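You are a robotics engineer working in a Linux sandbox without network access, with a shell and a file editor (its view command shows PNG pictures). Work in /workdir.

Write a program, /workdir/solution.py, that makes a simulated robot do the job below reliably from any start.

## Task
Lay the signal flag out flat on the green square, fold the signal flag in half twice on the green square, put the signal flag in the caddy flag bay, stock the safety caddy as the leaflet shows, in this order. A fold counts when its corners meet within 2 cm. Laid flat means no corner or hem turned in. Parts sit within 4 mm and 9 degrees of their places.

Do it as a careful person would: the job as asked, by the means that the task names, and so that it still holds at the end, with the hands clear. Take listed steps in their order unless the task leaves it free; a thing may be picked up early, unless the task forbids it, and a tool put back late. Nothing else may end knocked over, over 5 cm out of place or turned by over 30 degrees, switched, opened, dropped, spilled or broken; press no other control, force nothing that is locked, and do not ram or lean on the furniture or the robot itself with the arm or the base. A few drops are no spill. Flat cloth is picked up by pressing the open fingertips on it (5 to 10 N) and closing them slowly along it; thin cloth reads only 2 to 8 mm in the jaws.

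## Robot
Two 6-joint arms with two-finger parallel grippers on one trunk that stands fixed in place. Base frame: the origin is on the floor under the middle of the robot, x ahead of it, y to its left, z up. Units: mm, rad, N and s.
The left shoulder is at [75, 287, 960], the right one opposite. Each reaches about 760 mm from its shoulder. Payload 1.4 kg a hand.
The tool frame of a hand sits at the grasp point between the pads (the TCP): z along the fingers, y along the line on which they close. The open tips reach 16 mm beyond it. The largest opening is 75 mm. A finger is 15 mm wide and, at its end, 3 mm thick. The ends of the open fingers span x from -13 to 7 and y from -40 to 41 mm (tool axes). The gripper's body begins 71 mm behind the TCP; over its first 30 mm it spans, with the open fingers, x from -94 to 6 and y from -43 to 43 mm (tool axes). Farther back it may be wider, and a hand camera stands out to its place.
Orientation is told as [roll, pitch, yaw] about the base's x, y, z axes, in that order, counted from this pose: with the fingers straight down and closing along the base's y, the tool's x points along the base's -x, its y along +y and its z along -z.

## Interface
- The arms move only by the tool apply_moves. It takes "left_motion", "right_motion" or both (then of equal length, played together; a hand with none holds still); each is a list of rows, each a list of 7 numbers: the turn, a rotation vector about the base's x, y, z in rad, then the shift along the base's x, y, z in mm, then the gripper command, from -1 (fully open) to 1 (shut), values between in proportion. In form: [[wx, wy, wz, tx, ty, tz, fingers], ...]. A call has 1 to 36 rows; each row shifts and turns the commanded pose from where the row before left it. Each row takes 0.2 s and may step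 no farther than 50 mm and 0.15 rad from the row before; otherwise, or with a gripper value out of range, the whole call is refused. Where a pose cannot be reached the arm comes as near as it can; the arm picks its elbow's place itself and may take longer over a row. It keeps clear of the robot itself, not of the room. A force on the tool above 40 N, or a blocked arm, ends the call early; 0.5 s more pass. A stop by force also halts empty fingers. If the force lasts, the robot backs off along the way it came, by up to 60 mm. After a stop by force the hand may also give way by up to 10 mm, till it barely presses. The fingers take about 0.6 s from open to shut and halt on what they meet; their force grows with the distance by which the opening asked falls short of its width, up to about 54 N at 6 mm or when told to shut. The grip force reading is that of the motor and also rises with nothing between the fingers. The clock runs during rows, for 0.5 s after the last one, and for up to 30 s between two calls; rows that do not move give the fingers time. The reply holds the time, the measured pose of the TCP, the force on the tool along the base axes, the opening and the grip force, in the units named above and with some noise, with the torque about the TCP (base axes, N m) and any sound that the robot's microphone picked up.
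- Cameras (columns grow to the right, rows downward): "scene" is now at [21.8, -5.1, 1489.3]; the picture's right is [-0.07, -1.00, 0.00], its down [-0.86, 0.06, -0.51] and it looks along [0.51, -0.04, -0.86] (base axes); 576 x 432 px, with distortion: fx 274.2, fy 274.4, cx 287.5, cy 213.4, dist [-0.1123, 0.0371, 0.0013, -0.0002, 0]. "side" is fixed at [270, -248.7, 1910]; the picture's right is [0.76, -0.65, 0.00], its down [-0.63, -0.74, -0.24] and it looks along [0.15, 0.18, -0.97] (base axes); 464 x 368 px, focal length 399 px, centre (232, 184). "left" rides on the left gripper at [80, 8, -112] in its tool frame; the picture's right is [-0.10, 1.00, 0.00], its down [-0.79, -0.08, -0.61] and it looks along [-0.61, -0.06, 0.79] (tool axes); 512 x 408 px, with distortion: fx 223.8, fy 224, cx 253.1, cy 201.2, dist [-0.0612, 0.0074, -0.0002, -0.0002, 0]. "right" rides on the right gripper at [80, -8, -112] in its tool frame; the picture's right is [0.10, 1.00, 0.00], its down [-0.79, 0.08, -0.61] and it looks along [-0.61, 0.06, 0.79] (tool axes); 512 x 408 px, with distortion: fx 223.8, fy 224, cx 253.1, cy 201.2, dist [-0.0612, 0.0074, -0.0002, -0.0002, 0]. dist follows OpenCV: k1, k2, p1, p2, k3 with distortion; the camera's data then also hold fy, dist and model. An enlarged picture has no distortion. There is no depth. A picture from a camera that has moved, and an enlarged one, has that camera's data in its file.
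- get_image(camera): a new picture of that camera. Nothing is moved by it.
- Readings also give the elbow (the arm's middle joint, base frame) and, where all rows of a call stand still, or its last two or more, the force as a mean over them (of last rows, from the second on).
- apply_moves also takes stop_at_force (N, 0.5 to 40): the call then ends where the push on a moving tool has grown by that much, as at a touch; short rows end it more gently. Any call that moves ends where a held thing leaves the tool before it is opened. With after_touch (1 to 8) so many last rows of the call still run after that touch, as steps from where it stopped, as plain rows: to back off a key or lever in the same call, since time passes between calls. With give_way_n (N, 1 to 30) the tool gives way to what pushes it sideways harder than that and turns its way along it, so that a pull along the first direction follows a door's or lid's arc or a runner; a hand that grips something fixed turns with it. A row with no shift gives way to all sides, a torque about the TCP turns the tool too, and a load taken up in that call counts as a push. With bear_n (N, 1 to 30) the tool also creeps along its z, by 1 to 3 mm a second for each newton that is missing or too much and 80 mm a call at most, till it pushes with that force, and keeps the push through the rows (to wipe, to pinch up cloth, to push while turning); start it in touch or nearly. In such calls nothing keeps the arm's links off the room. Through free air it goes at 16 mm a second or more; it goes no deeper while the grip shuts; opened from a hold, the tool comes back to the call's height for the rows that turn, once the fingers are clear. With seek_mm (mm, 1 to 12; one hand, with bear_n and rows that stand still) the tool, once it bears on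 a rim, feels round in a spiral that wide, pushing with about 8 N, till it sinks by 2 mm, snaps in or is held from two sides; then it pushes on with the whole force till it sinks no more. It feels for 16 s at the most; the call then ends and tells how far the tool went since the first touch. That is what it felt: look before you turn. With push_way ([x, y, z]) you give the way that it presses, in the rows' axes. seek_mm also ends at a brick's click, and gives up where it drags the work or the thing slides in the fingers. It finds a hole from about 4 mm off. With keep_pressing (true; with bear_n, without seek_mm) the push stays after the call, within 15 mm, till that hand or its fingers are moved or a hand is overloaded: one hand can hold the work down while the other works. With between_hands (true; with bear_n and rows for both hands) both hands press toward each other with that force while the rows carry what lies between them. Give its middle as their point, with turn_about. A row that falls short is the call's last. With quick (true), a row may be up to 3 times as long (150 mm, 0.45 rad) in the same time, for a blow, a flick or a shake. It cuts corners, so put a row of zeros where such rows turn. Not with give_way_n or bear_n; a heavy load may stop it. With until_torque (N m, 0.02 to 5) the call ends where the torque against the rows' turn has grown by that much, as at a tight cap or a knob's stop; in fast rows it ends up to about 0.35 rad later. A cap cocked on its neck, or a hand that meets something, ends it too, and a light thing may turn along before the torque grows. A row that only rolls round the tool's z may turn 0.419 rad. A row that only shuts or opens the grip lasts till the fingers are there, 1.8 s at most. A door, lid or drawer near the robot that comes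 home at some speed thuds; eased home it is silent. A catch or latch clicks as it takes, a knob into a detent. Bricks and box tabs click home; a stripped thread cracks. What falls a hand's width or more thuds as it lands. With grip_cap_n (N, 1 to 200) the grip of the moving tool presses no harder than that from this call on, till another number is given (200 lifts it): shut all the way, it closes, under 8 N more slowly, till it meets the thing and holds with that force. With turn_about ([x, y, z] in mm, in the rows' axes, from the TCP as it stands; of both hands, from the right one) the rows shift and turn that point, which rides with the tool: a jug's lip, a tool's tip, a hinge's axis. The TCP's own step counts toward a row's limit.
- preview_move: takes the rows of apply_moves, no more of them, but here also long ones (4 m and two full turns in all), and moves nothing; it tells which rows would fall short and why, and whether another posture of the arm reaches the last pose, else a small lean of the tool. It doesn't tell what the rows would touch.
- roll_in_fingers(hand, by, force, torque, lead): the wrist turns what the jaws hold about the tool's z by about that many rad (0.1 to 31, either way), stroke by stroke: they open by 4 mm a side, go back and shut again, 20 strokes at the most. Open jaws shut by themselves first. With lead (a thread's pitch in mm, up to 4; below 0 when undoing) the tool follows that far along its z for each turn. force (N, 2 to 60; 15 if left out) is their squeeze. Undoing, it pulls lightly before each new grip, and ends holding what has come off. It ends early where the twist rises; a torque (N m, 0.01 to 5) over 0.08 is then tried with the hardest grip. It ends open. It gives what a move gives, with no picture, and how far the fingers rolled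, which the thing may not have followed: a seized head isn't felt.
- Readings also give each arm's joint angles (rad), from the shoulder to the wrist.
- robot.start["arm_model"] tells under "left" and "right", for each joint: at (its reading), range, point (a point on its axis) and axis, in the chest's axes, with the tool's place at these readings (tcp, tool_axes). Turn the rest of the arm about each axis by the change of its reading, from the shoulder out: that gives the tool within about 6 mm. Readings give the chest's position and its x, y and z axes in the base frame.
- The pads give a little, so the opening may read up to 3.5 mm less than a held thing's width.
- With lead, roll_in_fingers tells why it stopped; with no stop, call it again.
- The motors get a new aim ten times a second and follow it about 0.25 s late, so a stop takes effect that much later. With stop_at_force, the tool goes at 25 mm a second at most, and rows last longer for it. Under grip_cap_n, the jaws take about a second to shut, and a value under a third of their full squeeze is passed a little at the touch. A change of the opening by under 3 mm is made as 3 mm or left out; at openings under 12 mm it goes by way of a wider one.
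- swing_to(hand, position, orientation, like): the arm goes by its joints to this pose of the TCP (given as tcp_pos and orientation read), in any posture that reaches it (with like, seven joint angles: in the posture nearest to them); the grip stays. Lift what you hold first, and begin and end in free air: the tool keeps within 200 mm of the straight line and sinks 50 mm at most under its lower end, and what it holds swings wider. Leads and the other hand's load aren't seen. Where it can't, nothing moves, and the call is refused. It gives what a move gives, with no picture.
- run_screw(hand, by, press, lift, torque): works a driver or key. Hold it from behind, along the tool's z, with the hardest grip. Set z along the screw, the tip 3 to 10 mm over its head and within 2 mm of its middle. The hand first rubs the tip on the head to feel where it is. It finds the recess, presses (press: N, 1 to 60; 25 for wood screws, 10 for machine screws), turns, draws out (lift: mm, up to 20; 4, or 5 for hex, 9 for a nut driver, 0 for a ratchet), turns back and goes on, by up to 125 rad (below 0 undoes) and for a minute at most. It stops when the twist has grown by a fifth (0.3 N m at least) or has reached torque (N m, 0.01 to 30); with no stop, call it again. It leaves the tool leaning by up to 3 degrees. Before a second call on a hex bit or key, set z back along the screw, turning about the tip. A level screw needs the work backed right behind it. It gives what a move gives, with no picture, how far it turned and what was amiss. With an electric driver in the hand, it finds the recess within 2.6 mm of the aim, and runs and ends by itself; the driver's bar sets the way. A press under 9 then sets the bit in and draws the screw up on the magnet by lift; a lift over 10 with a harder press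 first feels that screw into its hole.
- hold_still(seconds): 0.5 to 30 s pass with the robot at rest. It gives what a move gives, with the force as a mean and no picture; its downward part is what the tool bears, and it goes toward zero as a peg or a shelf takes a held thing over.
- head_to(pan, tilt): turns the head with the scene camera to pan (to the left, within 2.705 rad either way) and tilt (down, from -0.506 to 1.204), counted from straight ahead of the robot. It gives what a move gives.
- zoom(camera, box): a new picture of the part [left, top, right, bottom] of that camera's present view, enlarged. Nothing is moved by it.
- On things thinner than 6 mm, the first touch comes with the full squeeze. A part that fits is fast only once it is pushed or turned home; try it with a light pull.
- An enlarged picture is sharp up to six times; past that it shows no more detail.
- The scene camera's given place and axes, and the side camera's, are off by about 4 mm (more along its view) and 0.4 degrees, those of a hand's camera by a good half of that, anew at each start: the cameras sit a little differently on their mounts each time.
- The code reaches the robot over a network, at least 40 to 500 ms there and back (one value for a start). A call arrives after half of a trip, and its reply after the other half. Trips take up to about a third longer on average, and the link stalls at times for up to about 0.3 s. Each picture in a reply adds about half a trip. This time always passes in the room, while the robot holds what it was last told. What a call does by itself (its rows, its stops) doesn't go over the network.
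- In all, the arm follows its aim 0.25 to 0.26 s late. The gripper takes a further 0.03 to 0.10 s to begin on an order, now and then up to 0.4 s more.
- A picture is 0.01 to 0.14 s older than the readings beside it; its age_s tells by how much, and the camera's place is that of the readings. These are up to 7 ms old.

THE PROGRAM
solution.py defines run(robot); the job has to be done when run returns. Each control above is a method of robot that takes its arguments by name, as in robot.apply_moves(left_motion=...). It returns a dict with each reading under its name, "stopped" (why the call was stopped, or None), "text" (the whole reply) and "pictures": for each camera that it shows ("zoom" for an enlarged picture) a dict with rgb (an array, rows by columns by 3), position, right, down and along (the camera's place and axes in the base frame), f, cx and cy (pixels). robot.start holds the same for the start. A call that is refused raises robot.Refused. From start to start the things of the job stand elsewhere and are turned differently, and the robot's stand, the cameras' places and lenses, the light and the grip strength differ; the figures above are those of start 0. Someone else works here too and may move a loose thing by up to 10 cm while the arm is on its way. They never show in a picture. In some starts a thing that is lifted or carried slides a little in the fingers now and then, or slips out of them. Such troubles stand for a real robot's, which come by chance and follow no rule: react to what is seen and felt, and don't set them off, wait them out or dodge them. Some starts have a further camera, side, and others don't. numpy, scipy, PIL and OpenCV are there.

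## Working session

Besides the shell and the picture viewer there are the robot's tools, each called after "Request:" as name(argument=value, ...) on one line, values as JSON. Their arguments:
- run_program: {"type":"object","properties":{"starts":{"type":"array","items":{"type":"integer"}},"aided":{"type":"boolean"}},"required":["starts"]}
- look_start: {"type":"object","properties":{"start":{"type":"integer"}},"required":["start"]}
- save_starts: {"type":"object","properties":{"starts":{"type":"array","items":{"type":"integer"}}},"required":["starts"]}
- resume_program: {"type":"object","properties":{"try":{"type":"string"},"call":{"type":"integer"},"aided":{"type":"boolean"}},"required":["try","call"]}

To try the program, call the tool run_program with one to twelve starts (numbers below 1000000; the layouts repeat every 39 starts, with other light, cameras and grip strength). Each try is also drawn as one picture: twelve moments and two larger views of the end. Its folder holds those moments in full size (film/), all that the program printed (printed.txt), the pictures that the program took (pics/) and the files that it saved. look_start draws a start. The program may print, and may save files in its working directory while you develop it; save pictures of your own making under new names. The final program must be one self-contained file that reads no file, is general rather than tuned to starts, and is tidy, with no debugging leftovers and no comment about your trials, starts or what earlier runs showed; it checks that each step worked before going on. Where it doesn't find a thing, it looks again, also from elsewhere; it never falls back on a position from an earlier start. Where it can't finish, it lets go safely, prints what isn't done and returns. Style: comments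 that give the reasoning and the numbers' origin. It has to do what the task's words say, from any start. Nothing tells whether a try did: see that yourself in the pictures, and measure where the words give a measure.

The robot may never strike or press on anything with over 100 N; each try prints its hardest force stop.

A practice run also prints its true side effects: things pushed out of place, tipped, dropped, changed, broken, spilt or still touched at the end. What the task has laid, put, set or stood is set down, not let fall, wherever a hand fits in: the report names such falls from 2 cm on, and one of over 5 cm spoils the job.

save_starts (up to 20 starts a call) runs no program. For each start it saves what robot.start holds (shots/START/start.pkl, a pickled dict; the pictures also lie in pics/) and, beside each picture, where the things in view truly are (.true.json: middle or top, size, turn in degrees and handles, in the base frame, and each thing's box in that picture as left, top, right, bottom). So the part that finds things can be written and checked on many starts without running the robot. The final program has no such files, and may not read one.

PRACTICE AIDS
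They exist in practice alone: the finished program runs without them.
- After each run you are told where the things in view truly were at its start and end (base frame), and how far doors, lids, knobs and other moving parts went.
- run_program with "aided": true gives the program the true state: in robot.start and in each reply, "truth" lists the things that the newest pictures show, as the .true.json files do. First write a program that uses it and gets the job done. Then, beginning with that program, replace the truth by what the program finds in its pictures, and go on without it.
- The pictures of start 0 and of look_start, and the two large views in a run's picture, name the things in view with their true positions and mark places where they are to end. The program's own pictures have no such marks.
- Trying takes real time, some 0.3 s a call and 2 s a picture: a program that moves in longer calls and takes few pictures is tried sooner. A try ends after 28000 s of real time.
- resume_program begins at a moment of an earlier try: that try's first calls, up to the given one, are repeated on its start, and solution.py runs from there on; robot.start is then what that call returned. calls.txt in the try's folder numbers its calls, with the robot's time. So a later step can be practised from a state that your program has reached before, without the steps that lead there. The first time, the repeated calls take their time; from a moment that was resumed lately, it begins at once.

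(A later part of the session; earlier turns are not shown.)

```bash
cd /workdir; cat src/70_stock.py
```

```text
# ---------------------------------------------------------------------------
# Stocking the caddy
# ---------------------------------------------------------------------------
GRIP_IN_TOOL = np.array([-3.0, 0.0, 6.0])     # a held part's axis passes here, 10 mm inside the tips
FOUND = 0.66             # a part in full view scores 0.74 to 0.93, a bung of another size under 0.65


def finger_points(opening, side):
    """Points on a finger (tool axes): a three-cornered plate that thickens toward its root."""
    points = []
    for z in np.arange(17, -70, -7):
        front = np.interp(-z, [-17, 3, 23, 43, 54, 57], [-9, -21, -39, -56, -75, -94])
        thick = np.interp(-z, [-17, 3, 23, 43, 58], [3, 6, 11, 17, 25])
        points += [(x, side * (opening / 2 + y), z) for y in (0, thick)
                   for x in np.linspace(front, 6, math.ceil((6 - front) / 9) + 1)]
    return np.array(points)


def hand_points(opening):
    """Points on the right hand: fingers, the underside of its body, wrist and camera."""
    def block(xs, ys, zs):
        return np.stack(np.meshgrid(xs, ys, zs), -1).reshape(-1, 3)

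    return np.vstack([finger_points(opening, -1), finger_points(opening, 1),
                      block(np.linspace(-94, 6, 11), np.linspace(-45, 45, 9), [-62]),
                      block([-94, -44, 6], [-45, 0, 45], [-95, -140]),
                      block([64, 80, 96], [-22, -8, 6], [-128, -112, -96]),
                      block([20, 35, 50], [-8], [-107])])


class Grasp:
    """How a part is taken and put down: the hand's axes at both ends, the height of the grip
    over the part's foot, and the opening on the way in."""

    def __init__(self, taking, putting, height, opening):
        self.taking, self.putting, self.height, self.opening = taking, putting, height, opening


class Stock:
    """Puts the parts into their holes with the right hand."""

    def __init__(self, bench):
        self.bench, self.arm = bench, bench.right
        self.poses = {}          # where each part was last seen
        self.seated = []

    def hole(self, name, height):
        return at_height(placed(self.bench.caddy, HOLES[name][:2]), height)

    # ----- looking ----------------------------------------------------------
    def views(self):
        """Pictures of the bench to the caddy's right, in growing numbers: first from the head,
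        then from the hand, which sees behind the tall parts."""
        bench, arm = self.bench, self.arm
        bench.park(arm)
        bench.face(-0.7, 0.95)
        bench.overview()
        tiles = [placed(bench.caddy, box_corners((310, 340)) + (x, -295)) for x in (-95, 185)]
        yield [bench.close_up([at_height(tile, 0), at_height(tile, 70)]) for tile in tiles]
        for x, y in ((60, -300), (-60, -420), (150, -220)):
            p = at_height(placed(bench.caddy, (x, y)), 290)
            arm.travel(p, bench.least_tilt(arm, p), opening=FULL_GAP, clear=170)
            arm.rest()
            yield [self.picture()]

    def picture(self, points=None):
        """A picture from the hand, with the fingers and the gripper's body masked."""
        view = self.bench.hand_view(self.arm, points)[0]
        p, R = self.arm.hand_pose(view)
        body = np.array([(x, y, -62) for x in (-94, 6) for y in (-70, 70)])
        for part in (finger_points(self.arm.gap, -1), finger_points(self.arm.gap, 1), body):
            view.hide_hull(p + part @ R.T, 2.5)
        return view

    def survey(self, needed):
        """Find the parts that are not yet seated. The needed one must be among them."""
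        names = [name for name in SHAPES if name not in self.seated]
        cells = [at_height(placed(self.bench.caddy, (x, y)), 0) for x in range(-270, 400, 60) for y in range(-570, -140, 60)]
        sightings = []
        for views in self.views():
            for view in views:
                DEV_keep(view, "parts")
                search = Search(view, at_height(placed(self.bench.caddy, (0, -280)), 0), 2.0)
                poses = [(cell, UP) for cell in cells if view.inside(view.project(cell), -10)]
                sightings += [(score, name, foot, axis) for name in names
                              for score, foot, axis in search.best(SHAPES[name], poses, search.level_shifts())]
            self.poses = {name: self.poses[name] for name in self.seated}
            for score, name, foot, axis in sorted(sightings, key=lambda entry: -entry[0]):
                if score > FOUND and name not in self.poses and all(
                        length(foot - other) > 25 for other, _ in self.poses.values()):
                    self.poses[name] = foot, axis
                    LOG("found", name, score, foot, DEV_error(self.bench, name, foot, axis))
            if len(self.poses) == len(SHAPES):
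                return
        if needed not in self.poses:
            raise Failed(f"the {needed} was not found")

    @staticmethod
    def refine(view, shape, pose, spread, axes=np.eye(3)):
        """Fit a part's pose to a picture. spread bounds its turn and shift along some axes."""
        foot, axis = pose
        outline = shape.outline(foot, axis, view.p, spacing=2.0)
        middle = foot + axis * shape.height / 2

        def moved(x, points):
            return middle + (points - middle) @ turn(axes @ x[:3]).T + axes @ x[3:]

        def scene(x):
            shifted = copy.copy(outline)
            shifted.points = moved(x, outline.points)
            return [(view, shifted)]

        fit = Fit(scene, np.zeros(6), spread, reaches=(9, 6, 4, 3, 2))
        LOG("refine", fit.agreeing, len(fit.found), np.degrees(fit.x[:3]), fit.x[3:], fit.doubt[3:])
        return moved(fit.x, foot), turn(axes @ fit.x[:3]) @ axis

    def box_round(self, name, margin):
        foot, axis = self.poses[name]
        reach = SHAPES[name].width / 2 + margin
        return [end + (x, y, 0) for end in (foot, foot + axis * SHAPES[name].height) for x, y in box_corners((0, 0), reach)]

    def confirm(self, name):
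        """Look from the hand for a part near where it should be, and note just where it is."""
        shape, (foot, axis) = SHAPES[name], self.poses[name]
        view = self.picture(self.box_round(name, 22))
        DEV_keep(view, "p_" + name)
        search = Search(view, foot, 1.5)
        score, *pose = search.best(shape, [(foot, axis)], search.level_shifts(21))[0]
        if score > 0.55:
            self.poses[name] = self.refine(view, shape, pose, [0.002] * 3 + [3, 3, 1.5])
        LOG("confirm", name, score, self.poses[name][0] - foot, DEV_error(self.bench, name, *self.poses[name]))
        return score > 0.55

    # ----- planning ---------------------------------------------------------
    def posts(self, poses):
        """Parts as upright posts (x, y, radius, height) that contain them."""
        posts = []
        for name, (foot, axis) in poses.items():
            shape = SHAPES[name]
            heights = np.unique(np.r_[shape.heights, np.linspace(0, shape.height, 8)])
            if axis[2] > 0.95:      # what stands below something wider needs no post of its own
                radii = shape.radius(heights)
                heights = heights[radii > np.r_[np.maximum.accumulate(radii[::-1])[-2::-1], 0]]
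            for height, radius in zip(heights, shape.radius(heights)):
                x, y, z = foot + axis * height
                posts.append((x, y, radius, z - TABLE + radius * length(axis[:2])))
        return posts

    def clearance(self, points, poses):
        """How far each set of points stays from bench, caddy, robot and these parts; below 0
        inside one. All are taken to reach down to the bench, so the way straight up is free too."""
        xy, height = points[..., :2], points[..., 2] - TABLE

        def distance(beside, top):
            above = height - top
            return (np.hypot(np.maximum(beside, 0), np.maximum(above, 0)) + np.minimum(np.maximum(beside, above), 0)).min(-1)

        def beside_box(own, size, middle=(0, 0)):
            return (np.abs(own - middle) - np.array(size) / 2).max(-1)

        own = local(self.bench.caddy, xy)
        beside_caddy = beside_box(own, CADDY)
        gaps = [height.min(-1), distance(beside_caddy, FOAM - 2), distance(np.abs(beside_caddy + 2.5) - 2.5, RIM),
                distance(beside_box(own, BAY, BAY_MIDDLE) - 5, RIM + 4),
                # The arm stops about 10 mm short of the robot's deck and of its own base.
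                distance(beside_box(xy, (312, 900)), 110) - 9,
                distance(np.linalg.norm(xy - ARM_BASE["right"][:2], axis=-1) - 70, 320) - 9]
        return np.min(gaps + [distance(np.hypot(xy[..., 0] - x, xy[..., 1] - y) - radius, top)
                              for x, y, radius, top in self.posts(poses)], axis=0)

    def merits(self, grip, choices, opening, poses, slacks):
        """Rates tool axes for holding a point: room up to 7 mm, and joints well off their limits."""
        points = grip + (hand_points(opening) - GRIP_IN_TOOL) @ choices.transpose(0, 2, 1)
        room = self.clearance(points, poses)
        return np.minimum(room, 7) + 2 * np.minimum(room - 3, 0) + 25 * np.minimum(slacks - 0.17, 0) - 100 * (slacks < 0.09)

    def plan(self, name):
        """The hand keeps its tilt and may turn about the upright, so the part stays upright."""
        arm, shape = self.arm, SHAPES[name]
        foot, seat = self.poses[name][0], self.hole(name, FLOOR + 2)
        others = {other: pose for other, pose in self.poses.items() if other != name}
        turns, best = np.radians(np.arange(-110, 111, 10)), (-np.inf, None)
        for tilt in np.radians([-10, 0, 10, 20, 27, 34, 41, 48, 54]):
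            choices = [np.array([tool_axes(arm.azimuth(end) + yaw, tilt) for yaw in turns]) for end in (foot, seat)]
            slacks = [np.array([min(arm.slack(end + height * UP - R @ GRIP_IN_TOOL, R) for height in (shape.grips[0], shape.grips[1] + rise))
                                for R in axes]) for end, axes, rise in zip((foot, seat), choices, (10, 55))]
            if min(map(max, slacks)) < 0.06:
                continue
            for height in np.linspace(*shape.grips, 4):
                width = 2 * shape.radius(np.arange(height - 12, shape.height)).max()
                putting = self.merits(seat + height * UP, choices[1], width + 7, others, slacks[1]) - 0.5 * np.abs(turns)
                for opening in (width + 18, width + 11):
                    taking = self.merits(foot + height * UP, choices[0], opening, self.poses, slacks[0]) - 0.5 * np.abs(turns)
                    # A deep grip holds best; an upright hand is stiffest and sees the hole best.
                    merit = taking.max() + putting.max() - 0.05 * (height - shape.grips[0]) - 2 * abs(tilt - 0.15)
                    if merit > best[0]:
                        best = merit, Grasp(choices[0][taking.argmax()], choices[1][putting.argmax()], height, opening)
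                        note = np.degrees([tilt, turns[taking.argmax()], turns[putting.argmax()]]), height, opening, taking.max(), putting.max()
        if best[0] < -20:
            raise Failed(f"the hand finds no room to take the {name}")
        LOG("plan", name, *note)
        return best[1]

    # ----- handling ---------------------------------------------------------
    def skyline(self, poses):
        return max([RIM + 10] + [top for *_, top in self.posts(poses)])

    def hover(self, xy, R, opening=None):
        """Go over all parts to where the hand's camera sees a spot on the bench."""
        arm, clear = self.arm, self.skyline(self.poses) + 18
        p = tcp_for(at_height(xy, clear), R)
        p[2] += max(0, TABLE + clear - (p + hand_points(FULL_GAP) @ R.T)[:, 2].min())
        # The view begins 5 degrees behind the fingers' direction, so a tilted hand stands back.
        ahead, eye = unit(np.cross(R[:, 1], UP)), arm.camera_pose(p, R)[0]
        tilt = math.atan2(R[:2, 2] @ ahead[:2], -R[2, 2])
        p -= ahead * max(0, math.tan(tilt + 0.1) * (eye[2] - TABLE) - (xy[:2] - eye[:2]) @ ahead[:2])
        arm.travel(p, R, opening, clear=clear + 12)
        arm.rest()

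    def take(self, name):
        """Pick a part up. Gives its grasp, or None if the part was not where it was last seen."""
        arm, shape = self.arm, SHAPES[name]
        grasp = self.plan(name)
        self.hover(self.poses[name][0], grasp.taking, grasp.opening)
        if not self.confirm(name):
            return None
        grasp = self.plan(name)
        foot, R = self.poses[name][0], grasp.taking
        grip = foot + grasp.height * UP
        over = foot + (shape.height + 22) * UP
        arm.travel(over - R @ GRIP_IN_TOOL, R, grasp.opening, clear=self.skyline(self.poses) + 18)
        for goal in (over - 5 * UP, over - 10 * UP, grip + 5 * UP, grip):
            p, axes = arm.pose
            if arm.shift(goal - p - axes @ GRIP_IN_TOOL, step=5, rest=1, stop_at_force=9):
                self.withdraw()
                return None
        p, axes = arm.pose
        LOG("at grip", p + axes @ GRIP_IN_TOOL - grip, np.degrees(turn_of(axes @ R.T)))
        arm.fingers(0, rows=5, rest=1)
        p, axes = arm.pose
        LOG("gripped", arm.gap, arm.force, p + axes @ GRIP_IN_TOOL - grip)
        # The fingers have centred the part between them.
        grasp.held = axes.T @ (foot - p) * (1, 0, 1), axes.T @ UP
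        grasp.gap = arm.gap
        if arm.gap < 2 * shape.radius(grasp.height) - 4:
            arm.fingers(grasp.opening)
            self.withdraw()
            return None
        del self.poses[name]
        return grasp

    def withdraw(self):
        p, R = self.arm.aimed
        self.arm.go(np.r_[p[:2], max(p[2], TABLE + self.skyline(self.poses) + 35)], R, step=18)

    def held_pose(self, grasp):
        p, R = self.arm.pose
        return p + R @ grasp.held[0], R @ grasp.held[1]

    def carry(self, name, grasp, goal):
        """Take the held part's foot to a point, no higher than the way asks for."""
        arm, shape = self.arm, SHAPES[name]
        foot, axis = grasp.held
        across = np.array([frame_of(axis) @ (*toward(angle), 0) for angle in np.arange(8) * math.pi / 4])
        # The part is taken to hang 12 mm lower, as it may slide in the fingers.
        body = np.vstack([hand_points(arm.gap), foot - 12 * axis + across * shape.width / 2])
        start, end = arm.aimed, (goal - grasp.putting @ foot, grasp.putting)
        for rise in np.arange(45, 190, 10):
            a, b = ((np.r_[p[:2], max(p[2], TABLE + rise - (R @ foot)[2])], R) for p, R in (start, end))
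            way = [a, *arm.sweep(a, b, 16)]
            if self.clearance(np.array([p + body @ R.T for p, R in way[1:-1]]), self.poses).min() > 10:
                break
        LOG("carry at", rise)
        return not (arm.go(*a, step=15) or arm.follow([*way[4::4], end], step=30, rest=2))

    def measure(self, name, grasp, touching=False):
        """Find hole and held part in one picture, so that errors of the arm and of the camera's
        mount fall out. Gives the hole's middle, or None if either is not made out."""
        arm, shape = self.arm, SHAPES[name]
        (foot, axis), hole = self.held_pose(grasp), self.hole(name, FOAM)
        view = self.picture([end + (x, y, 0) for end in (hole, foot + axis * shape.height)
                             for x, y in box_corners((0, 0), shape.width / 2 + 14)])
        DEV_keep(view, "over_" + name, (foot, axis))
        p, R = arm.hand_pose(view)
        # It may have slid along the pads or swung about the grip.
        side, grip = R[:, 1], p + R @ GRIP_IN_TOOL
        ahead = np.cross(side, axis)
        swings = [turn(side * angle) for angle in np.radians(np.arange(-15, 16, 5))]
        shifts = np.array([a * ahead + b * side + c * axis for a in np.arange(-6, 6.1, 1.5)
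                           for b in np.arange(-4.5, 4.6, 1.5) for c in np.arange(-33, 9.1, 1.5)])
        search = Search(view, foot, 1.5)
        still = search.best(shape, [(foot, axis)], shifts[np.abs(shifts @ axis) < 2])[0]
        slid = search.best(shape, [(grip + swing @ (foot - grip), swing @ axis) for swing in swings], shifts)[0]
        score, *pose = still if still[0] > slid[0] - 0.04 else slid
        LOG("held", still[0], slid[0], pose[0] - foot, np.degrees(np.cross(axis, pose[1])))
        if score < 0.3:
            return None
        spread = [0.015, 0.02 if score == still[0] else 0.06, 0.001, 3, 3, 3]
        if touching:
            ray = unit(pose[0] - view.p)
            pose[0], spread[5] = pose[0] + ray * (hole[2] - pose[0][2]) / ray[2], 0.3
        foot, axis = self.refine(view, shape, pose, spread, np.c_[ahead, side, axis])
        grasp.held = R.T @ (foot - p), R.T @ axis
        for other, pose in {**self.poses, name: (foot, axis)}.items():
            view.hide_hull(SHAPES[other].outline(*pose, view.p).points, 1.0)
        own = np.array(HOLES[name][:2])

        def caddy_at(x):
            yaw = self.bench.caddy[2] + x[2]
            return np.r_[hole[:2] + x[:2] - placed(np.array([0, 0, yaw]), own), yaw]

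        fit = Fit(lambda x: [(view.nudged([0, 0, 0, 0, 0, -x[3]]), caddy_outline(caddy_at(x), view.p))],
                  np.zeros(4), [4, 4, 0.015, 0.3 if touching else 1.0], reaches=(18, 12, 8, 5, 3, 2))
        LOG("hole", fit.agreeing, fit.found.sum(), fit.x, fit.doubt, "foot", foot - hole - fit.x[[0, 1, 3]], np.degrees(axis[:2]), DEV_over(self.bench, name))
        return hole + fit.x[[0, 1, 3]] if fit.agreeing > max(8, 0.5 * fit.found.sum()) else None

    def insert(self, name, grasp):
        """Lower the held part into its hole. Gives whether it went in."""
        arm = self.arm
        hole = self.measure(name, grasp)
        for _ in range(5):
            if hole is None or arm.gap < 5:
                return False
            # Stand the part upright, 24 mm over the hole.
            (p, R), (foot, axis) = arm.pose, self.held_pose(grasp)
            lean = turn(np.cross(axis, UP))
            arm.play([(arm.aim[0] + hole + 24 * UP - foot + (lean - np.eye(3)) @ (p - foot), lean @ arm.aim[1])] * 2)
            # The joints' friction keeps the same sign while the hand sinks steadily, so what it
            # leaves of each correction is small by the last stage.
            for height in (17, 11, 7, 4, 3.5, 3, 2.5):
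                off = hole + height * UP - self.held_pose(grasp)[0]
                if height < 4 and length(off[:2]) < 0.9:
                    break
                arm.shift(off, step=3, rest=1)
            LOG("aligned", height, self.held_pose(grasp)[0] - hole, np.degrees(self.held_pose(grasp)[1][:2]), arm.force)
            for _ in range(2):
                why = arm.shift((hole[2] - FOAM + FLOOR + 1.5 - self.held_pose(grasp)[0][2]) * UP, step=2.5, rest=1, stop_at_force=5)
                depth = hole[2] - self.held_pose(grasp)[0][2]
                LOG("sunk", depth, self.held_pose(grasp)[0] - hole, arm.force, bool(why))
                if depth > 25 or depth < 4:
                    break
            if depth > 14:
                return True
            hole = self.measure(name, grasp, touching=depth < 4)
            arm.shift((max(depth, 0) + 12) * UP, step=4)
        return False

    def let_go(self, name, grasp):
        self.poses[name] = self.hole(name, FLOOR), UP
        self.arm.fingers(grasp.gap + 8, rows=3, rest=1)
        self.withdraw()

    def stock(self, name):
        for _ in range(5):
            if name not in self.poses:
                self.survey(name)
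            grasp = self.take(name)
            if grasp and self.carry(name, grasp, self.hole(name, FOAM + 32)) and self.insert(name, grasp):
                self.let_go(name, grasp)
                self.seated.append(name)
                LOG("SEATED", name)
                return
            if grasp and self.arm.gap > 5:
                raise Failed(f"the {name} would not go in")
            LOG("LOST", name)
            self.poses.pop(name, None)
        raise Failed(f"the {name} could not be put in")
```

```bash
cd /workdir; cat src/60_parts.py; cat dev/e127.py; cat dev/devhead.py
```

```text
# ---------------------------------------------------------------------------
# Seeing the parts
# ---------------------------------------------------------------------------
def frame_of(axis):
    """Axes whose z is the given direction."""
    pivot = np.cross(UP, axis)
    return turn(unit(pivot + (1e-9, 0, 0)) * math.atan2(length(pivot), axis[2]))


class Shape:
    """A round part. Its profile is a list of (height, radius) from the foot up; colours
    tells which classes its side shows up to which height. A part's pose is (foot, axis)."""

    def __init__(self, profile, colours, grips):
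        self.heights, self.radii = np.array(profile, float).T
        self.height, self.width = self.heights[-1], 2 * self.radii.max()
        self.colours, self.grips = colours, grips

    def radius(self, height):
        return np.interp(height, self.heights, self.radii)

    def outline(self, foot, axis, eye, spacing=4.0):
        """The edges that show from the eye: the two flanks and the rims."""
        axes = frame_of(axis)
        eye = (eye - foot) @ axes
        out, bearing = length(eye[:2]), heading(eye)
        slopes = np.diff(self.radii) / np.diff(self.heights)
        # A side with the slope s faces the eye where cos(angle from the eye) exceeds this.
        limits = (self.radii[:-1] + slopes * (eye[2] - self.heights[:-1])) / max(out, 1e-6)
        points, along = [], []
        for low, high, slope, limit in zip(self.heights, self.heights[1:], slopes, limits):
            for sign in (-1, 1) if abs(limit) < 1 else ():
                radial = toward(bearing + sign * math.acos(limit))
                for height in np.arange(low + 2, high - 1, spacing):
                    points.append([*(radial * self.radius(height)), height])
                    along.append([*(radial * slope), 1.0])
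        faces = np.r_[-2 if eye[2] < 0 else 2, limits, -2 if eye[2] > self.height else 2]
        for k, (height, radius) in enumerate(zip(self.heights, self.radii)):
            for angle in np.arange(-math.pi, math.pi, spacing / radius):
                if math.cos(angle) > min(faces[k:k + 2]):
                    points.append([*(toward(bearing + angle) * radius), height])
                    along.append([*toward(bearing + angle + math.pi / 2), 0.0])
        points, along = np.array(points), unit(along)
        rays = points[:, None] + unit(eye - points)[:, None] * np.arange(2.0, 130, 2)[:, None]
        hidden = ((np.hypot(rays[..., 0], rays[..., 1]) < self.radius(rays[..., 2]) - 0.5)
                  & (rays[..., 2] > 0.5) & (rays[..., 2] < self.height - 0.5)).any(1)
        points, along = points[~hidden], along[~hidden]
        return Outline(foot + points @ axes.T, along @ axes.T, np.cross(along, eye - points) @ axes.T, ANY, ANY)

    def patches(self, foot, axis, eye):
        """Points on the side that faces the eye, and the colours they have (bit sets)."""
        facing = unit(np.cross(np.cross(axis, eye - foot), axis))
        points, bits, low = [], [], 0
        for high, classes in self.colours:
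            for height in np.arange(low + 4, high - 3, 7.0):
                for angle in (-0.7, 0, 0.7):
                    points.append(foot + axis * height + turn(axis * angle) @ facing * self.radius(height))
                    bits.append(sum(1 << c for c in classes))
            low = high
        return np.array(points), np.array(bits)


SILVER = [PALE, DARK, WOOD, OTHER]
SHAPES = {      # in the order of the leaflet's steps
    "flashlight": Shape([(0, 15.5), (2, 17.2), (87, 17.2), (91, 21), (114, 21)], [(80, [YELLOW]), (114, [DARK])], (78, 96)),
    "signal horn": Shape([(0, 20), (3, 23), (74, 23), (85, 11.5), (95, 11.5), (98, 6), (110, 8), (128, 19.5)],
                         [(74, SILVER), (128, [RED])], (60, 68)),
    "shear pin tube": Shape([(0, 9.7), (1.5, 11.2), (70, 11.2)], [(70, [GREEN])], (42, 58)),
    "spare plug tube": Shape([(0, 11.7), (1.5, 13.2), (100, 13.2)], [(100, [BLUE])], (50, 88)),
    "large bung": Shape([(0, 18.7), (1.5, 20.2), (16, 20.2), (85, 12.5)], [(85, [WOOD])], (48, 72)),
    "medium bung": Shape([(0, 13.7), (1.5, 15.2), (16, 15.2), (72, 9.5)], [(72, [WOOD])], (44, 62)),
    "small bung": Shape([(0, 8.7), (1.5, 10.2), (16, 10.2), (60, 6.5)], [(60, [WOOD])], (42, 52)),
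    "patch tub": Shape([(0, 16.7), (2, 18.7), (76, 18.7)], [(76, [RED])], (44, 64)),
}


class Search:
    """Rates how well a picture bears out a part at many places at once."""

    def __init__(self, view, near, step):
        """Places are tried so many mm apart, round about a point."""
        self.view, self.step = view, step
        # The bench's grain is soft, so its slope is alike at both scales and cancels.
        image = view.rgb.astype(np.float32)
        slopes = [[ndimage.gaussian_filter(image, (scale, scale, 0), order=order) for order in ((0, 1, 0), (1, 0, 0))]
                  for scale in (1.0, 3.0)]
        width = 1 + 2 * round(0.5 * step * view.f[0] / length(near - view.p))
        layers = []
        for x, y in map(toward, np.arange(12) * math.pi / 12):
            across, along, soft = (np.linalg.norm(a * dx + b * dy, axis=2) for (dx, dy), a, b in
                                   ((slopes[0], x, y), (slopes[0], -y, x), (slopes[1], x, y)))
            sharp = np.maximum(across - np.maximum(along, 0.8 * soft) - 0.4, 0)
            layers.append(cv2.GaussianBlur(cv2.dilate(sharp / (sharp + 1.5), np.ones((width, width))), (0, 0), 0.7))
        self.edges = np.array(layers) * (view.classes > 0)

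    def rate(self, shape, foot, axis, shifts):
        """Scores from 0 to 1 for the part at a pose shifted by each of these (30 mm at most)."""
        view, outline = self.view, shape.outline(foot, axis, self.view.p, spacing=5.0)
        run = view.project(outline.points + outline.along) - view.project(outline.points)
        layer = np.round(np.arctan2(run[:, 0], -run[:, 1]) * 12 / math.pi).astype(int) % 12
        u, v = np.moveaxis(np.clip(np.round(view.project(outline.points + shifts[:, None])), 0, view.size - 1).astype(int), -1, 0)
        edges = self.edges[layer, v, u] * ((u > 0) & (v > 0) & (u < view.size[0] - 1) & (v < view.size[1] - 1))
        points, bits = shape.patches(foot, axis, view.p)
        seen = sample(view.classes, view.project(points + shifts[:, None]), smooth=False).astype(int)
        return edges.mean(1) * (0.2 + 0.8 * ((1 << seen) & bits > 0).mean(1))

    def best(self, shape, poses, shifts):
        """The best score, and its pose, among all these poses shifted in all these ways."""
        found = []
        for foot, axis in poses:
            scores = self.rate(shape, foot, axis, shifts)
            found.append((scores.max(), foot + shifts[scores.argmax()], axis))
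        return sorted(found, key=lambda entry: -entry[0])

    def level_shifts(self, reach=30):
        ticks = np.arange(-reach, reach + 0.1, self.step)
        return np.array([(x, y, 0) for x in ticks for y in ticks])
def run(robot):
    n=start_number(robot); b=right_only(robot); R=b.right; LOG('start',n); mark(b,'ready')
    if n==1:
        s=Stock(b); s.survey('flashlight')
        for name,(foot,_) in s.poses.items():
            best=None
            for yaw in np.radians(np.arange(-60,61,10)):
                A=tool_axes(R.azimuth(foot)+yaw,.9); p=foot+UP*max(50,SHAPES[name].height*.55)-A[:,2]*[1,1,0]*45
                c=s.clearance((p+hand_points(75)@A.T)[None],s.poses)[0]
                if R.slack(p,A)>.05 and (best is None or c>best[0]): best=c,p,A
            if best and best[0]>8:
                R.travel(best[1],best[2],75,clear=170); R.rest(); DEV_keep(b.hand_view(R,s.box_round(name,5))[0],'side_'+name,(foot,UP))
    stock_all(b); b.park(R); b.overview()
import pickle, time, os
np.set_printoptions(precision=2,suppress=True,linewidth=190)
T0=time.time()
_log=open('log.txt','w')
class Counted:
    def __init__(s,robot,n=0): s.r=robot; s.n=n; s.start=robot.start; s.Refused=robot.Refused; s.last=None; s.truth={}; s.trace=open('trace.txt','w'); global ROBOT; ROBOT=s
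    def __getattr__(s,k):
        f=getattr(s.r,k)
        def call(**a):
            s.n+=1; r=f(**a); s.last=r
            for t in r.get('truth',[]) or []: s.truth[t['name']]=t
            if 'clock' in r:
                for h in ('left','right'):
                    if h+'_motion' in a or a.get('hand')==h: print(s.n,r['clock'],h,len(a.get(h+'_motion',[])),{x:y for x,y in a.items() if 'motion' not in x},r[h+'_tcp_pos'],r[h+'_orientation'],r[h+'_wrist_force'],r[h+'_ft_torque'],r[h+'_finger_gap'],r[h+'_grip_force'],r['stopped'],[l for l in r['text'].split('\n') if 'sound' in l or 'hear' in l or 'short' in l],file=s.trace,flush=True)
            return r
        return call
ROBOT=None
def LOG(*a): print('%4.0f #%d'%(time.time()-T0,ROBOT.n if ROBOT else 0),*[round(float(x),2) if isinstance(x,(float,np.floating)) else x for x in a],file=_log,flush=True)
def _flat(o):
    if isinstance(o,(list,tuple)): return type(o)(_flat(x) for x in o)
    if isinstance(o,dict): return {k:_flat(v) for k,v in o.items()}
    if isinstance(o,Counted): return {'__robot__':1}
    if type(o).__name__ in globals() and hasattr(o,'__dict__'): return {'__cls__':type(o).__name__,'d':_flat(vars(o))}
    return o
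def _unflat(o):
    if isinstance(o,(list,tuple)): return type(o)(_unflat(x) for x in o)
    if isinstance(o,dict):
        if '__robot__' in o: return ROBOT
        if '__cls__' in o:
            x=object.__new__(globals()[o['__cls__']]); vars(x).update(_unflat(o['d'])); return x
        return {k:_unflat(v) for k,v in o.items()}
    return o
def mark(b,tag=''):
    pickle.dump(_flat(b),open('state_%d.pkl'%ROBOT.n,'wb')); LOG('MARK',tag)
def restore(robot,run,n):
    Counted(robot,n); return _unflat(pickle.load(open('/workdir/runs/%s/state_%d.pkl'%(run,n),'rb')))
def snap(b,pts,tag):
    v=b.close_up(pts); cv2.imwrite('s%03d_%s.png'%(ROBOT.n,tag),v.rgb[:,:,::-1]); t=ROBOT.truth.get('signal flag')
    if t: LOG('snap',tag,str(t['own_corners']).replace('.0','').replace(' ',''),t['top_z'],t['lies_open'])
    return v
def snap_sq(b,tag): return snap(b,np.vstack([at_height(placed(b.square,box_corners(SQUARE,40)),h) for h in (0,120)]),tag)
def snap_at(b,p,tag,r=70): return snap(b,np.array(p)+r*np.array([[1,1,0],[-1,-1,0],[1,-1,0],[-1,1,0]]),tag)
def snap_hand(b,arm,tag):
    v=b.enlarge(arm.side,arm.lens.at(*arm.camera_pose(*arm.pose)),arm.pose[0]+np.array([[-45,-75,-10],[-45,75,-10],[30,0,20]])@(arm.pose[1]@FINGERS_DOWN).T); cv2.imwrite('s%03d_%s.png'%(ROBOT.n,tag),v.rgb[:,:,::-1])
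def snap_side(b,p,tag,r=120):
    v=b.enlarge('side',View(ROBOT.r.get_image(camera='side')['pictures']['side']),np.array(p)+r*np.array([[1,1,0],[-1,-1,0],[1,-1,0],[-1,1,0]])); ROBOT.n+=1; cv2.imwrite('s%03d_%s.png'%(ROBOT.n,tag),v.rgb[:,:,::-1])
def world(b,p):
    "true base-frame point -> the program's frame"
    t=ROBOT.truth['green square']['top']
    return placed(b.square,np.array(p,float)[...,:2]-t[:2])
def start_up(robot):
    b=Bench(Counted(robot)); L,R=b.left,b.right
    b.park(L); b.park(R); b.survey()
    G=lambda x,y:placed(b.square,(x,y))
    b.calibrate(L,[(G(-60,-100),230,0),(G(30,-220),200,0),(G(-150,-200),150,.6),(G(-150,130),160,-.7),(G(60,-150),130,-.3),(G(-40,-330),150,0),(G(-100,0),220,0)])
    b.park(L); C=lambda x,y:placed(b.caddy,(x,y))
    b.calibrate(R,[(C(-60,-60),260,0),(C(40,-100),220,.6),(C(-100,0),160,-.6),(C(60,30),170,0),(C(-60,200),170,0),(C(-140,120),150,.5),(C(20,0),130,0)])
    b.park(R)
    return b
import json,glob
def start_number(robot):
    t={x['name']:x for x in robot.start.get('truth',[])}
    if 'signal flag' not in t: return 0
    c=np.array(t['signal flag']['own_corners'])
    def d(s):
        j=json.load(open('/workdir/shots/%d/pics/000_scene.true.json'%s)); j=j if isinstance(j,list) else j['things']
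        return length(np.array([x for x in j if x['name']=='signal flag'][0]['own_corners'])-c)
    return min(range(39),key=d)
V={}
def _keep(view,tag):
    cv2.imwrite('s%03d_%s.png'%(ROBOT.n,tag),view.rgb[:,:,::-1]); d={k:x for k,x in vars(view).items() if k not in ('rgb','classes','smooth')}
    pickle.dump((d,dict(ROBOT.truth)),open('s%03d_%s.pkl'%(ROBOT.n,tag),'wb'))
def _tc(b):
    t=ROBOT.truth.get('signal flag')
    if not t or 'green square' not in ROBOT.truth: return None,None
    c=np.array(t['own_corners'],float); c[:,:2]=world(b,c); return c,t
def _gaps(c): return {n:int(round(length(c[i]-c[j]))) for n,i,j in (('AD',0,3),('BC',1,2),('AB',0,1),('DC',3,2),('AC',0,2),('BD',1,3))}
def _show(c,t): return ' '.join('%d,%d,%d'%(*p[:2],p[2]-740) for p in np.round(c))+' top %d open %.2f'%(t['top_z']-740,t['lies_open'])
def DEV_spread(b,view,f):
    _keep(view,'spread'); c,t=_tc(b); e=''
    if t:
        u=unit(c[3,:2]-c[0,:2]); e=(f.pose-np.r_[(c[0,:2]+c[3,:2])/2+HOIST*np.array([u[1],-u[0]]),heading(u)])*[1,1,57.3]; e='err %s | %s'%(np.round(e,1),_show(c,t))
    LOG('SPREAD',np.round(f.pose*[1,1,57.3]),'reach',[int(f.reach(x)) for x in (-130,-50,20,90,130)],'flat' if f.flat else '',e)
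def DEV_folded(b,view,f):
    _keep(view,'folded'); c,t=_tc(b)
    LOG('FOLDED',*((np.round(f.pose*[1,1,57.3]),np.round(f.size)) if f.seen else ()),*((_show(c,t),_gaps(c)) if t else ()))
def DEV_truth(b,tag):
    if not ROBOT.truth: return
    v=b.close_up(at_height(placed(b.square,[[-260,-230],[-260,420],[260,420],[260,-230]]),0)); _keep(v,tag.split()[0]); c,t=_tc(b)
    u=unit(c[3,:2]-c[0,:2]); w=np.array([u[1],-u[0]]); LOG('  ',tag,_show(c,t),'Bw %d Cw %d'%((c[1,:2]-c[0,:2])@w,(c[2,:2]-c[0,:2])@w))
def DEV_mark(o,tag): mark(o.bench,tag)
def DEV_strokes(f,k): return V['strokes'](f,k)
def DEV_drop_opening(): return V['drop']
def DEV_bias(): return V['bias']
def DEV_bite(): return V['bite']
def start_up(robot):
    b=Bench(Counted(robot)); L,R=b.left,b.right
    b.park(L); b.park(R); b.survey()
    G=lambda x,y:placed(b.square,(x,y))
    b.calibrate(L,[(G(30,-220),200,0),(G(-40,-330),150,0),(G(60,-150),130,-.3),(G(-60,-100),230,0),(G(-110,-200),150,.6),(G(-110,130),160,-.7),(G(-100,0),220,0),(G(-60,300),170,-1.2),(G(0,250),150,.9)])
    b.park(L); C=lambda x,y:placed(b.caddy,(x,y))
    b.calibrate(R,[(C(-60,-60),260,0),(C(40,-100),220,.6),(C(-100,0),170,-.6),(C(60,30),170,0),(C(-60,200),170,0),(C(-120,120),150,.5),(C(20,0),130,0)])
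    b.park(R)
    return b
def cloth_all(b,stage=0):
    w=FlagWork(b)
    try:
        if stage<1: flag=w.lay_flat(); mark(b,'flat')
        if stage<2: w.fold_lengthwise(flag if stage<1 else w.look()); strip=w.look_folded(); mark(b,'one')
        if stage<3: w.fold_across(strip if stage<2 else w.look_folded()); packet=w.look_folded(); mark(b,'two')
        if V.get('depth'): w.square_up(packet); packet=w.look_folded(); mark(b,'squared')
        w.stow(packet if stage<3 else w.look_folded()); b.park(b.right); b.overview(); v=b.close_up(at_height(placed(b.caddy,box_corners(CADDY,20)),20)); _keep(v,'bay'); c,t=_tc(b); LOG('BAY',_show(c,t),_gaps(c)); mark(b,'stowed')
    except Failed as e: LOG('FAILED',e)
def auto_restore(robot,run,tag):
    "which of a batch's tries is this a resumption of?"
    r=robot.hold_still(seconds=.5); best=None
    for d in glob.glob('/workdir/runs/%s_start*'%run):
        for l in open(d+'/log.txt'):
            if 'MARK '+tag in l:
                n=int(l.split()[1][1:]); Counted(robot,n+1); b=_unflat(pickle.load(open(d+'/state_%d.pkl'%n,'rb')))
                e=length(b.left.read[0]-r['left_tcp_pos'])+length(b.right.read[0]-r['right_tcp_pos'])
                if best is None or e<best[0]: best=e,d,n
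    e,d,n=best; b=restore(robot,os.path.basename(d),n); ROBOT.n+=1; s=int(d.split('start')[-1]); LOG('restored',d,n,e,time.strftime('%H:%M:%S'))
    return b,s
def right_only(robot):
    b=Bench(Counted(robot)); L,R=b.left,b.right
    b.park(L); b.park(R); b.survey(); C=lambda x,y:placed(b.caddy,(x,y))
    b.calibrate(R,[(C(60,-30),190,0),(C(40,-100),220,.6),(C(60,30),170,-.6),(C(-60,200),170,0),(C(-120,120),150,.5),(C(60,0),130,0)])
    return b
def DEV_keep(view,tag,extra=None):
    tag=tag.replace(' ','_'); _keep(view,tag)
    if extra is not None: pickle.dump(extra,open('x%03d_%s.pkl'%(ROBOT.n,tag),'wb'))
def _foot(b,name):
    t=ROBOT.truth.get(name)
    return None if not t else np.r_[world(b,t['centre']),t['foot_top_z'][0]]
def DEV_error(b,name,foot,axis):
    if name not in ROBOT.truth: return ''
    t=ROBOT.truth[name]; m=foot+axis*SHAPES[name].height/2; return 'err %s tilt %d'%(np.round(m-np.r_[world(b,t['centre']),t['centre'][2]],1),t['tilt'])
def DEV_over(b,name):
    if name not in ROBOT.truth: return ''
    t,c=ROBOT.truth[name],ROBOT.truth['safety caddy']; h=placed(np.r_[c['centre'][:2],math.radians(c['yaw']+90)],HOLES[name][:2])
    return 'true %s z %d tilt %d'%(np.round(t['centre'][:2]-h,1),t['foot_top_z'][0]-774,t['tilt'])
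def stock_all(b):
    s=Stock(b)
    try:
        for name in SHAPES: s.stock(name); mark(s,name)
    except Failed as e: LOG('FAILED',e)
    return s
```

```bash
cd /workdir; cat src/20_arm.py
```

```text
# ---------------------------------------------------------------------------
# The arms
# ---------------------------------------------------------------------------
# Links and joint ranges as robot.start["arm_model"] gives them. The angles used here are
# azimuth, shoulder, elbow, wrist pitch, wrist roll and spin, all 0 with the upper arm
# upright, the forearm level and the fingers straight down.
ARM_BASE = {"left": np.array([60.0, 300.0, 960.0]), "right": np.array([60.0, -300.0, 960.0])}
LINKS = np.array([[20.0, 0, 0], [0, 0, 264.0], [245.0, 0, 60.0], [0, 0, -74.0], [-44.0, 0, -166.3]])
JOINT_LOW = np.array([-2.5, -1.536, -1.33, -3.107, -1.536, -2.059])   # -1.33: elbow straight
JOINT_HIGH = np.array([2.5, 2.059, 1.483, -0.035, 1.536, 2.059])
FINGERS_DOWN = np.diag([-1.0, 1.0, -1.0])
FULL_GAP = 75.0
TIP_IN_TOOL = np.array([-3.0, 0.0, 16.0])     # midway between the fingertips


def tool_axes(yaw, tilt=0.0, spin=0.0):
    """Fingers down, leaned forward by tilt along the heading yaw, and spun about their axis."""
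    return turn([0, 0, yaw]) @ turn([0, -tilt, 0]) @ turn([0, 0, spin]) @ FINGERS_DOWN


def tcp_for(tip, R):
    """The TCP's place that puts the fingertips at a point."""
    return tip - R @ TIP_IN_TOOL


def chain(side, q):
    """Places of shoulder, elbow, the two wrist joints and the TCP, and the tool's axes."""
    turns = [[0, 0, q[0]], [0, q[1], 0], [0, q[2], 0], [0, q[3], 0]]
    p, R, points = ARM_BASE[side], np.eye(3), []
    for step, link in zip([*map(turn, turns), turn([q[4], 0, 0]) @ turn([0, 0, q[5]])], LINKS):
        R = R @ step
        p = p + R @ link
        points.append(p)
    return np.array(points), R @ FINGERS_DOWN


def joint_angles(side, p, R):
    """Elbow-up angles for a TCP pose; the elbow is left straight where it is out of reach."""
    wrist = p - R @ FINGERS_DOWN @ LINKS[4] - ARM_BASE[side]
    azimuth = heading(wrist)
    m = turn([0, 0, -azimuth]) @ R @ FINGERS_DOWN
    pitch, roll = math.atan2(m[0, 2], m[2, 2]), -math.asin(np.clip(m[1, 2], -1, 1))
    spin = math.atan2(m[1, 0], m[1, 1])
    out = math.hypot(*wrist[:2]) - LINKS[0, 0] - LINKS[3, 2] * math.sin(pitch)
    rise = wrist[2] - LINKS[3, 2] * math.cos(pitch)
    upper, fore, span = LINKS[1, 2], length(LINKS[2]), math.hypot(out, rise)
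    at_shoulder = math.acos(np.clip((upper ** 2 + span ** 2 - fore ** 2) / (2 * upper * span), -1, 1))
    at_elbow = math.acos(np.clip((upper ** 2 + fore ** 2 - span ** 2) / (2 * upper * fore), -1, 1))
    shoulder = math.atan2(out, rise) - at_shoulder
    elbow = math.pi / 2 + math.atan2(LINKS[2, 2], LINKS[2, 0]) - at_elbow
    return np.array([azimuth, shoulder, elbow, pitch - shoulder - elbow, roll, spin])


class Calibration:
    """How the true pose of a hand differs from its reading, learnt from its camera.

    The 21 numbers: zero errors of the six joints, sag of the three that bear weight, and a
    turn and shift each at the tool and at the arm's base."""

    SPREAD = np.r_[[0.015] * 3, [0.06] * 3, [0.002, 0.003, 0.012],
                   [0.015] * 3, [5.0] * 3, [0.006] * 3, [18.0] * 3]
    # Play in the joints: how well a pose repeats (rad, mm).
    PLAY = np.r_[[0.003] * 3, [0.8] * 3]

    def __init__(self, side):
        self.side, self.x, self.sightings = side, np.zeros(21), []
        self.covariance = np.eye(21)        # in units of SPREAD

    def posture(self, p, R):
        """What the model needs of a reading: joint angles, levers of the weight, pose."""
        q = joint_angles(self.side, p, R)
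        points, axes = chain(self.side, q)
        out = (points - points[0])[:, :2] @ toward(q[0]) / 100
        hand = 0.7 * out[3] + 0.3 * out[4]      # about where the hand's weight acts
        levers = np.array([1.1 * out[1] + 0.6 * out[2] + 1.5 * hand,
                           0.6 * (out[2] - out[1]) + 1.5 * (hand - out[1]), 1.5 * (hand - out[2])])
        return q, levers, p - points[4], turn(turn_of(R @ axes.T))

    def predict(self, x, posture):
        q, levers, rest_p, rest_R = posture
        points, R = chain(self.side, q + x[:6] + np.r_[0, x[6:9] * levers, 0, 0])
        p, R = points[4] + rest_p + R @ x[12:15], rest_R @ R @ turn(x[9:12])
        base, lean = ARM_BASE[self.side], turn(x[15:18])
        return base + lean @ (p - base) + x[18:], lean @ R

    def true(self, p, R):
        return self.predict(self.x, self.posture(p, R))

    def reading(self, p, R):
        """The reading at which the hand truly has this pose."""
        read_p, read_R = p, turn(turn_of(R))
        for _ in range(4):
            got_p, got_R = self.true(read_p, read_R)
            read_p, read_R = read_p + p - got_p, turn(turn_of(R @ got_R.T)) @ read_R
        return read_p, read_R

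    def learn(self, read, true, information):
        """Add a sighting: the reading, the true pose, and how firmly the picture fixed that
        pose (information matrix of a turn about the TCP and a shift)."""
        softened = information - information @ np.linalg.solve(
            information + np.diag(self.PLAY ** -2), information)
        values, vectors = np.linalg.eigh(softened)
        weights = (vectors * np.sqrt(np.maximum(values, 0))).T
        self.sightings = self.sightings[-59:] + [(self.posture(*read), true, weights)]

        def misses(scaled):
            rows = [scaled]
            for posture, (true_p, true_R), weights in self.sightings:
                p, R = self.predict(scaled * self.SPREAD, posture)
                rows.append(weights @ np.r_[cv2.Rodrigues(R @ true_R.T)[0].ravel(), p - true_p])
            return np.concatenate(rows)

        best = least_squares(misses, self.x / self.SPREAD, loss="soft_l1", f_scale=2.5, max_nfev=6)
        self.x, self.covariance = self.SPREAD * best.x, np.linalg.inv(best.jac.T @ best.jac)

    def doubt(self, p, R):
        """Covariance of the true pose at a reading, as a turn about the TCP and a shift."""
        posture = self.posture(p, R)
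        (p, R), *moved = (self.predict(self.x + step, posture)
                          for step in np.vstack([np.zeros(21), np.diag(self.SPREAD)]) * 0.01)
        slopes = 100 * np.array([np.r_[turn_of(axes @ R.T), spot - p] for spot, axes in moved])
        return slopes.T @ self.covariance @ slopes + np.diag(self.PLAY ** 2)


class Arm:
    """One arm. Poses passed in and out are true poses; readings stay inside."""

    def __init__(self, robot, side):
        self.robot, self.side = robot, side
        self.calibration = Calibration(side)
        self.note(robot.start)
        self.aim = self.read            # the commanded pose, which rows go on from
        self.opening = self.gap
        self.lens = View(robot.start["pictures"][side])
        self.mount = self.read[1].T @ (self.lens.p - self.read[0]), self.read[1].T @ self.lens.R

    def note(self, reply):
        def value(name):
            return np.array(reply[f"{self.side}_{name}"], float)

        axes = Rotation.from_euler("xyz", value("orientation")).as_matrix() @ FINGERS_DOWN
        self.read = value("tcp_pos"), axes
        self.gap, self.force = float(value("finger_gap")), value("wrist_force")
        self.torque = value("ft_torque")
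        if f"{self.side}_mean force" in reply:
            self.force = value("mean force")

    @property
    def pose(self):
        return self.calibration.true(*self.read)

    @property
    def aimed(self):
        return self.calibration.true(*self.aim)

    def azimuth(self, p):
        return heading(p[:2] - ARM_BASE[self.side][:2])

    def slack(self, p, R):
        """How far (rad) the joints stay from their limits at a pose; not over 0 if out of reach."""
        q = joint_angles(self.side, *self.calibration.reading(p, R))
        room = np.minimum(q - JOINT_LOW, JOINT_HIGH - q)
        # A straightening elbow loses reach and stiffness long before its limit.
        return float(min(room.min(), 0.3 * (q[2] - JOINT_LOW[2])))

    def leaned(self, p, R, pivot=TIP_IN_TOOL, slack=0.1):
        """The pose itself if it is well in reach. Else the tool leans forward about a point
        of its own, just far enough: that brings the wrist nearer and unbends it."""
        azimuth = self.azimuth(p)
        axis = np.array([math.sin(azimuth), -math.cos(azimuth), 0])
        best = (-np.inf, p, R)
        for angle in np.radians(np.arange(0, 80, 1.5)):
            axes = turn(axis * angle) @ R
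            spot = p + (R - axes) @ pivot
            room = self.slack(spot, axes)
            if room > best[0]:
                best = (room, spot, axes)
            if room > slack:
                break
        return best[1:]

    def level_axes(self, spots, closing):
        """The most upright, least spun axes that reach all these spots on the bench with both
        fingertips level, closing along a heading."""
        yaws = sorted((closing - math.pi / 2, closing + math.pi / 2),
                      key=lambda yaw: abs(wrap(yaw - self.azimuth(spots[0]))))
        choices = [tool_axes(yaw, tilt) for tilt in np.radians(np.arange(0, 46, 3)) for yaw in yaws]
        return max(choices, key=lambda R: min(0.13, *(
            self.slack(tcp_for(at_height(xy, 5), R), R) for xy in spots)))

    def row(self, pose, opening):
        """The row that takes the commanded pose to this reading."""
        (p, R), fingers = pose, np.clip(1 - 2 * opening / FULL_GAP, -1, 1)
        row = [*turn_of(R @ self.aim[1].T), *(p - self.aim[0]), fingers]
        self.aim, self.opening = pose, opening
        return [float(value) for value in row]

    def play(self, poses, openings=None, **options):
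        return play({self: (poses, openings or [self.opening] * len(poses))}, **options)

    def follow(self, way, opening=None, **options):
        return follow({self: way}, openings=None if opening is None else {self: opening}, **options)

    def sweep(self, start, goal, parts=6):
        """Poses from start to goal on an arc round the arm's base. The wrist joints go
        straight from one angle to the other, so none runs into its limit on the way."""
        ends = []
        for p, R in (start, goal):
            q = joint_angles(self.side, p, R)
            offset = p - ARM_BASE[self.side]
            ends.append(np.r_[heading(offset), length(offset[:2]), p[2], q[0], q[1:4].sum(), q[4:]])
        way = []
        for share in np.arange(1, parts + 1) / parts:
            bearing, out, z, azimuth, pitch, roll, spin = ends[0] + share * (ends[1] - ends[0])
            R = turn([0, 0, azimuth]) @ turn([0, pitch, 0]) @ turn([roll, 0, 0]) @ turn([0, 0, spin])
            way.append((np.r_[ARM_BASE[self.side][:2] + out * toward(bearing), z], R @ FINGERS_DOWN))
        return way

    def go(self, p, R, **options):
        return self.follow([(np.asarray(p, float), R)], **options)

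    def travel(self, p, R, opening=None, clear=90.0):
        """Rise until the fingertips are so far over the bench, swing across, and go to a pose."""
        start, axes = self.aimed
        z = TABLE + clear + TIP_IN_TOOL[2]
        start, above = (np.r_[spot[:2], max(spot[2], z)] for spot in (start, p))
        parts = math.ceil(length(above - start) / 90 + 0.01)
        return self.follow([(start, axes), *self.sweep((start, axes), (above, R), parts), (p, R)],
                           step=48, opening=opening)

    def shift(self, by, step=10.0, rest=0, **options):
        return ease({self: by}, max(1, math.ceil(length(by) / step)), rest=rest, **options)

    def fingers(self, opening, rows=4, rest=2, **options):
        openings = list(np.linspace(self.opening, opening, rows + 1)[1:]) + [opening] * rest
        return self.play([self.aim] * len(openings), openings, **options)

    def rest(self, seconds=0.5):
        self.note(self.robot.hold_still(seconds=seconds))

    @property
    def tip(self):
        p, R = self.pose
        return p + R @ TIP_IN_TOOL

    def resume_from_reading(self):
        """In free air, after a call that moved the command by itself."""
        self.aim = self.read[0], self.aim[1]

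    def settle(self, p, R, tolerance=1.5, tries=3):
        """Friction leaves the hand up to 4 mm from its command: steer that out."""
        goal_p, goal_R = self.calibration.reading(np.asarray(p, float), R)
        for _ in range(tries):
            off, twist = goal_p - self.read[0], turn_of(goal_R @ self.read[1].T)
            if length(off) < tolerance and length(twist) < 0.02:
                break
            off, twist = off * min(1, 15 / (length(off) + 1e-9)), np.clip(twist, -0.05, 0.05)
            self.play([(self.aim[0] + 0.8 * off, turn(0.6 * twist) @ self.aim[1])] * 3)

    def camera_pose(self, p, R):
        return p + R @ self.mount[0], R @ self.mount[1]

    def hand_pose(self, view):
        R = view.R @ self.mount[1].T
        return view.p - R @ self.mount[0], R


def between(a, b, share):
    """The pose at a share of the straight way from pose a to pose b."""
    return a[0] + (b[0] - a[0]) * share, turn(turn_of(b[1] @ a[1].T) * share) @ a[1]


def divide(a, b, step):
    """Rows that take some arms from poses a to poses b, at most step mm a row. A row may
    turn 0.15 rad; slow moves turn more slowly too."""
    count = max(max(length(b[arm][0] - a[arm][0]) / step,
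                    length(turn_of(b[arm][1] @ a[arm][1].T)) / min(0.14, step / 120)) for arm in a)
    count = max(1, math.ceil(count))
    return [{arm: between(a[arm], b[arm], k / count) for arm in a} for k in range(1, count + 1)]


def play(plans, longest=49.0, **options):
    """Run arms together through their readings and openings, {arm: (poses, openings)}.
    Gives why they stopped early, or None."""
    rows, last = [], {arm: arm.aim for arm in plans}
    for k in range(len(next(iter(plans.values()))[0])):
        goal = {arm: poses[k] for arm, (poses, _) in plans.items()}
        rows += [{arm: (row[arm], plans[arm][1][k]) for arm in plans} for row in divide(last, goal, longest)]
        last = goal
    for first in range(0, len(rows), 36):
        part = rows[first:first + 36]
        motions = {f"{arm.side}_motion": [arm.row(*row[arm]) for row in part] for arm in plans}
        reply = next(iter(plans)).robot.apply_moves(**motions, **options)
        why = reply["stopped"] or ("out of reach" if "out of reach" in reply["text"] else None)
        for arm in plans:
            arm.note(reply)
            if why:
                # The command now lies about as far along the rows as the tool got.
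                _, R = min((row[arm][0] for row in part), key=lambda pose: length(pose[0] - arm.read[0]))
                arm.aim = arm.read[0], R if length(turn_of(R @ arm.read[1].T)) < 0.04 else arm.read[1]
        if why:
            LOG("STOPPED", why)
            return why
    return None


def ease(shifts, rows, opening=None, rest=1, **options):
    """Shift the commands of some arms evenly over some rows, and their openings with them."""
    shares = np.r_[np.arange(1, rows + 1) / rows, np.ones(rest)]
    return play({arm: ([(arm.aim[0] + k * np.asarray(by, float), arm.aim[1]) for k in shares],
                       [arm.opening + (0 if opening is None else k * (opening - arm.opening)) for k in shares])
                 for arm, by in shifts.items()}, **options)


def follow(ways, step=40.0, openings=None, rest=0, **options):
    """Take arms together through equally many true poses, at most step mm a row, leaning a
    tool where it would be out of reach; then stand still for some rows."""
    at, rows = {arm: arm.aimed for arm in ways}, []
    for poses in zip(*ways.values()):
        goal = dict(zip(ways, poses))
        rows += [{arm: arm.calibration.reading(*arm.leaned(*row[arm], slack=0.07)) for arm in ways}
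                 for row in divide(at, goal, step)]
        at = goal
    rows += rows[-1:] * rest
    return play({arm: ([row[arm] for row in rows], [(openings or {}).get(arm, arm.opening)] * len(rows))
                 for arm in ways}, longest=min(49.0, 1.5 * step), **options)
```

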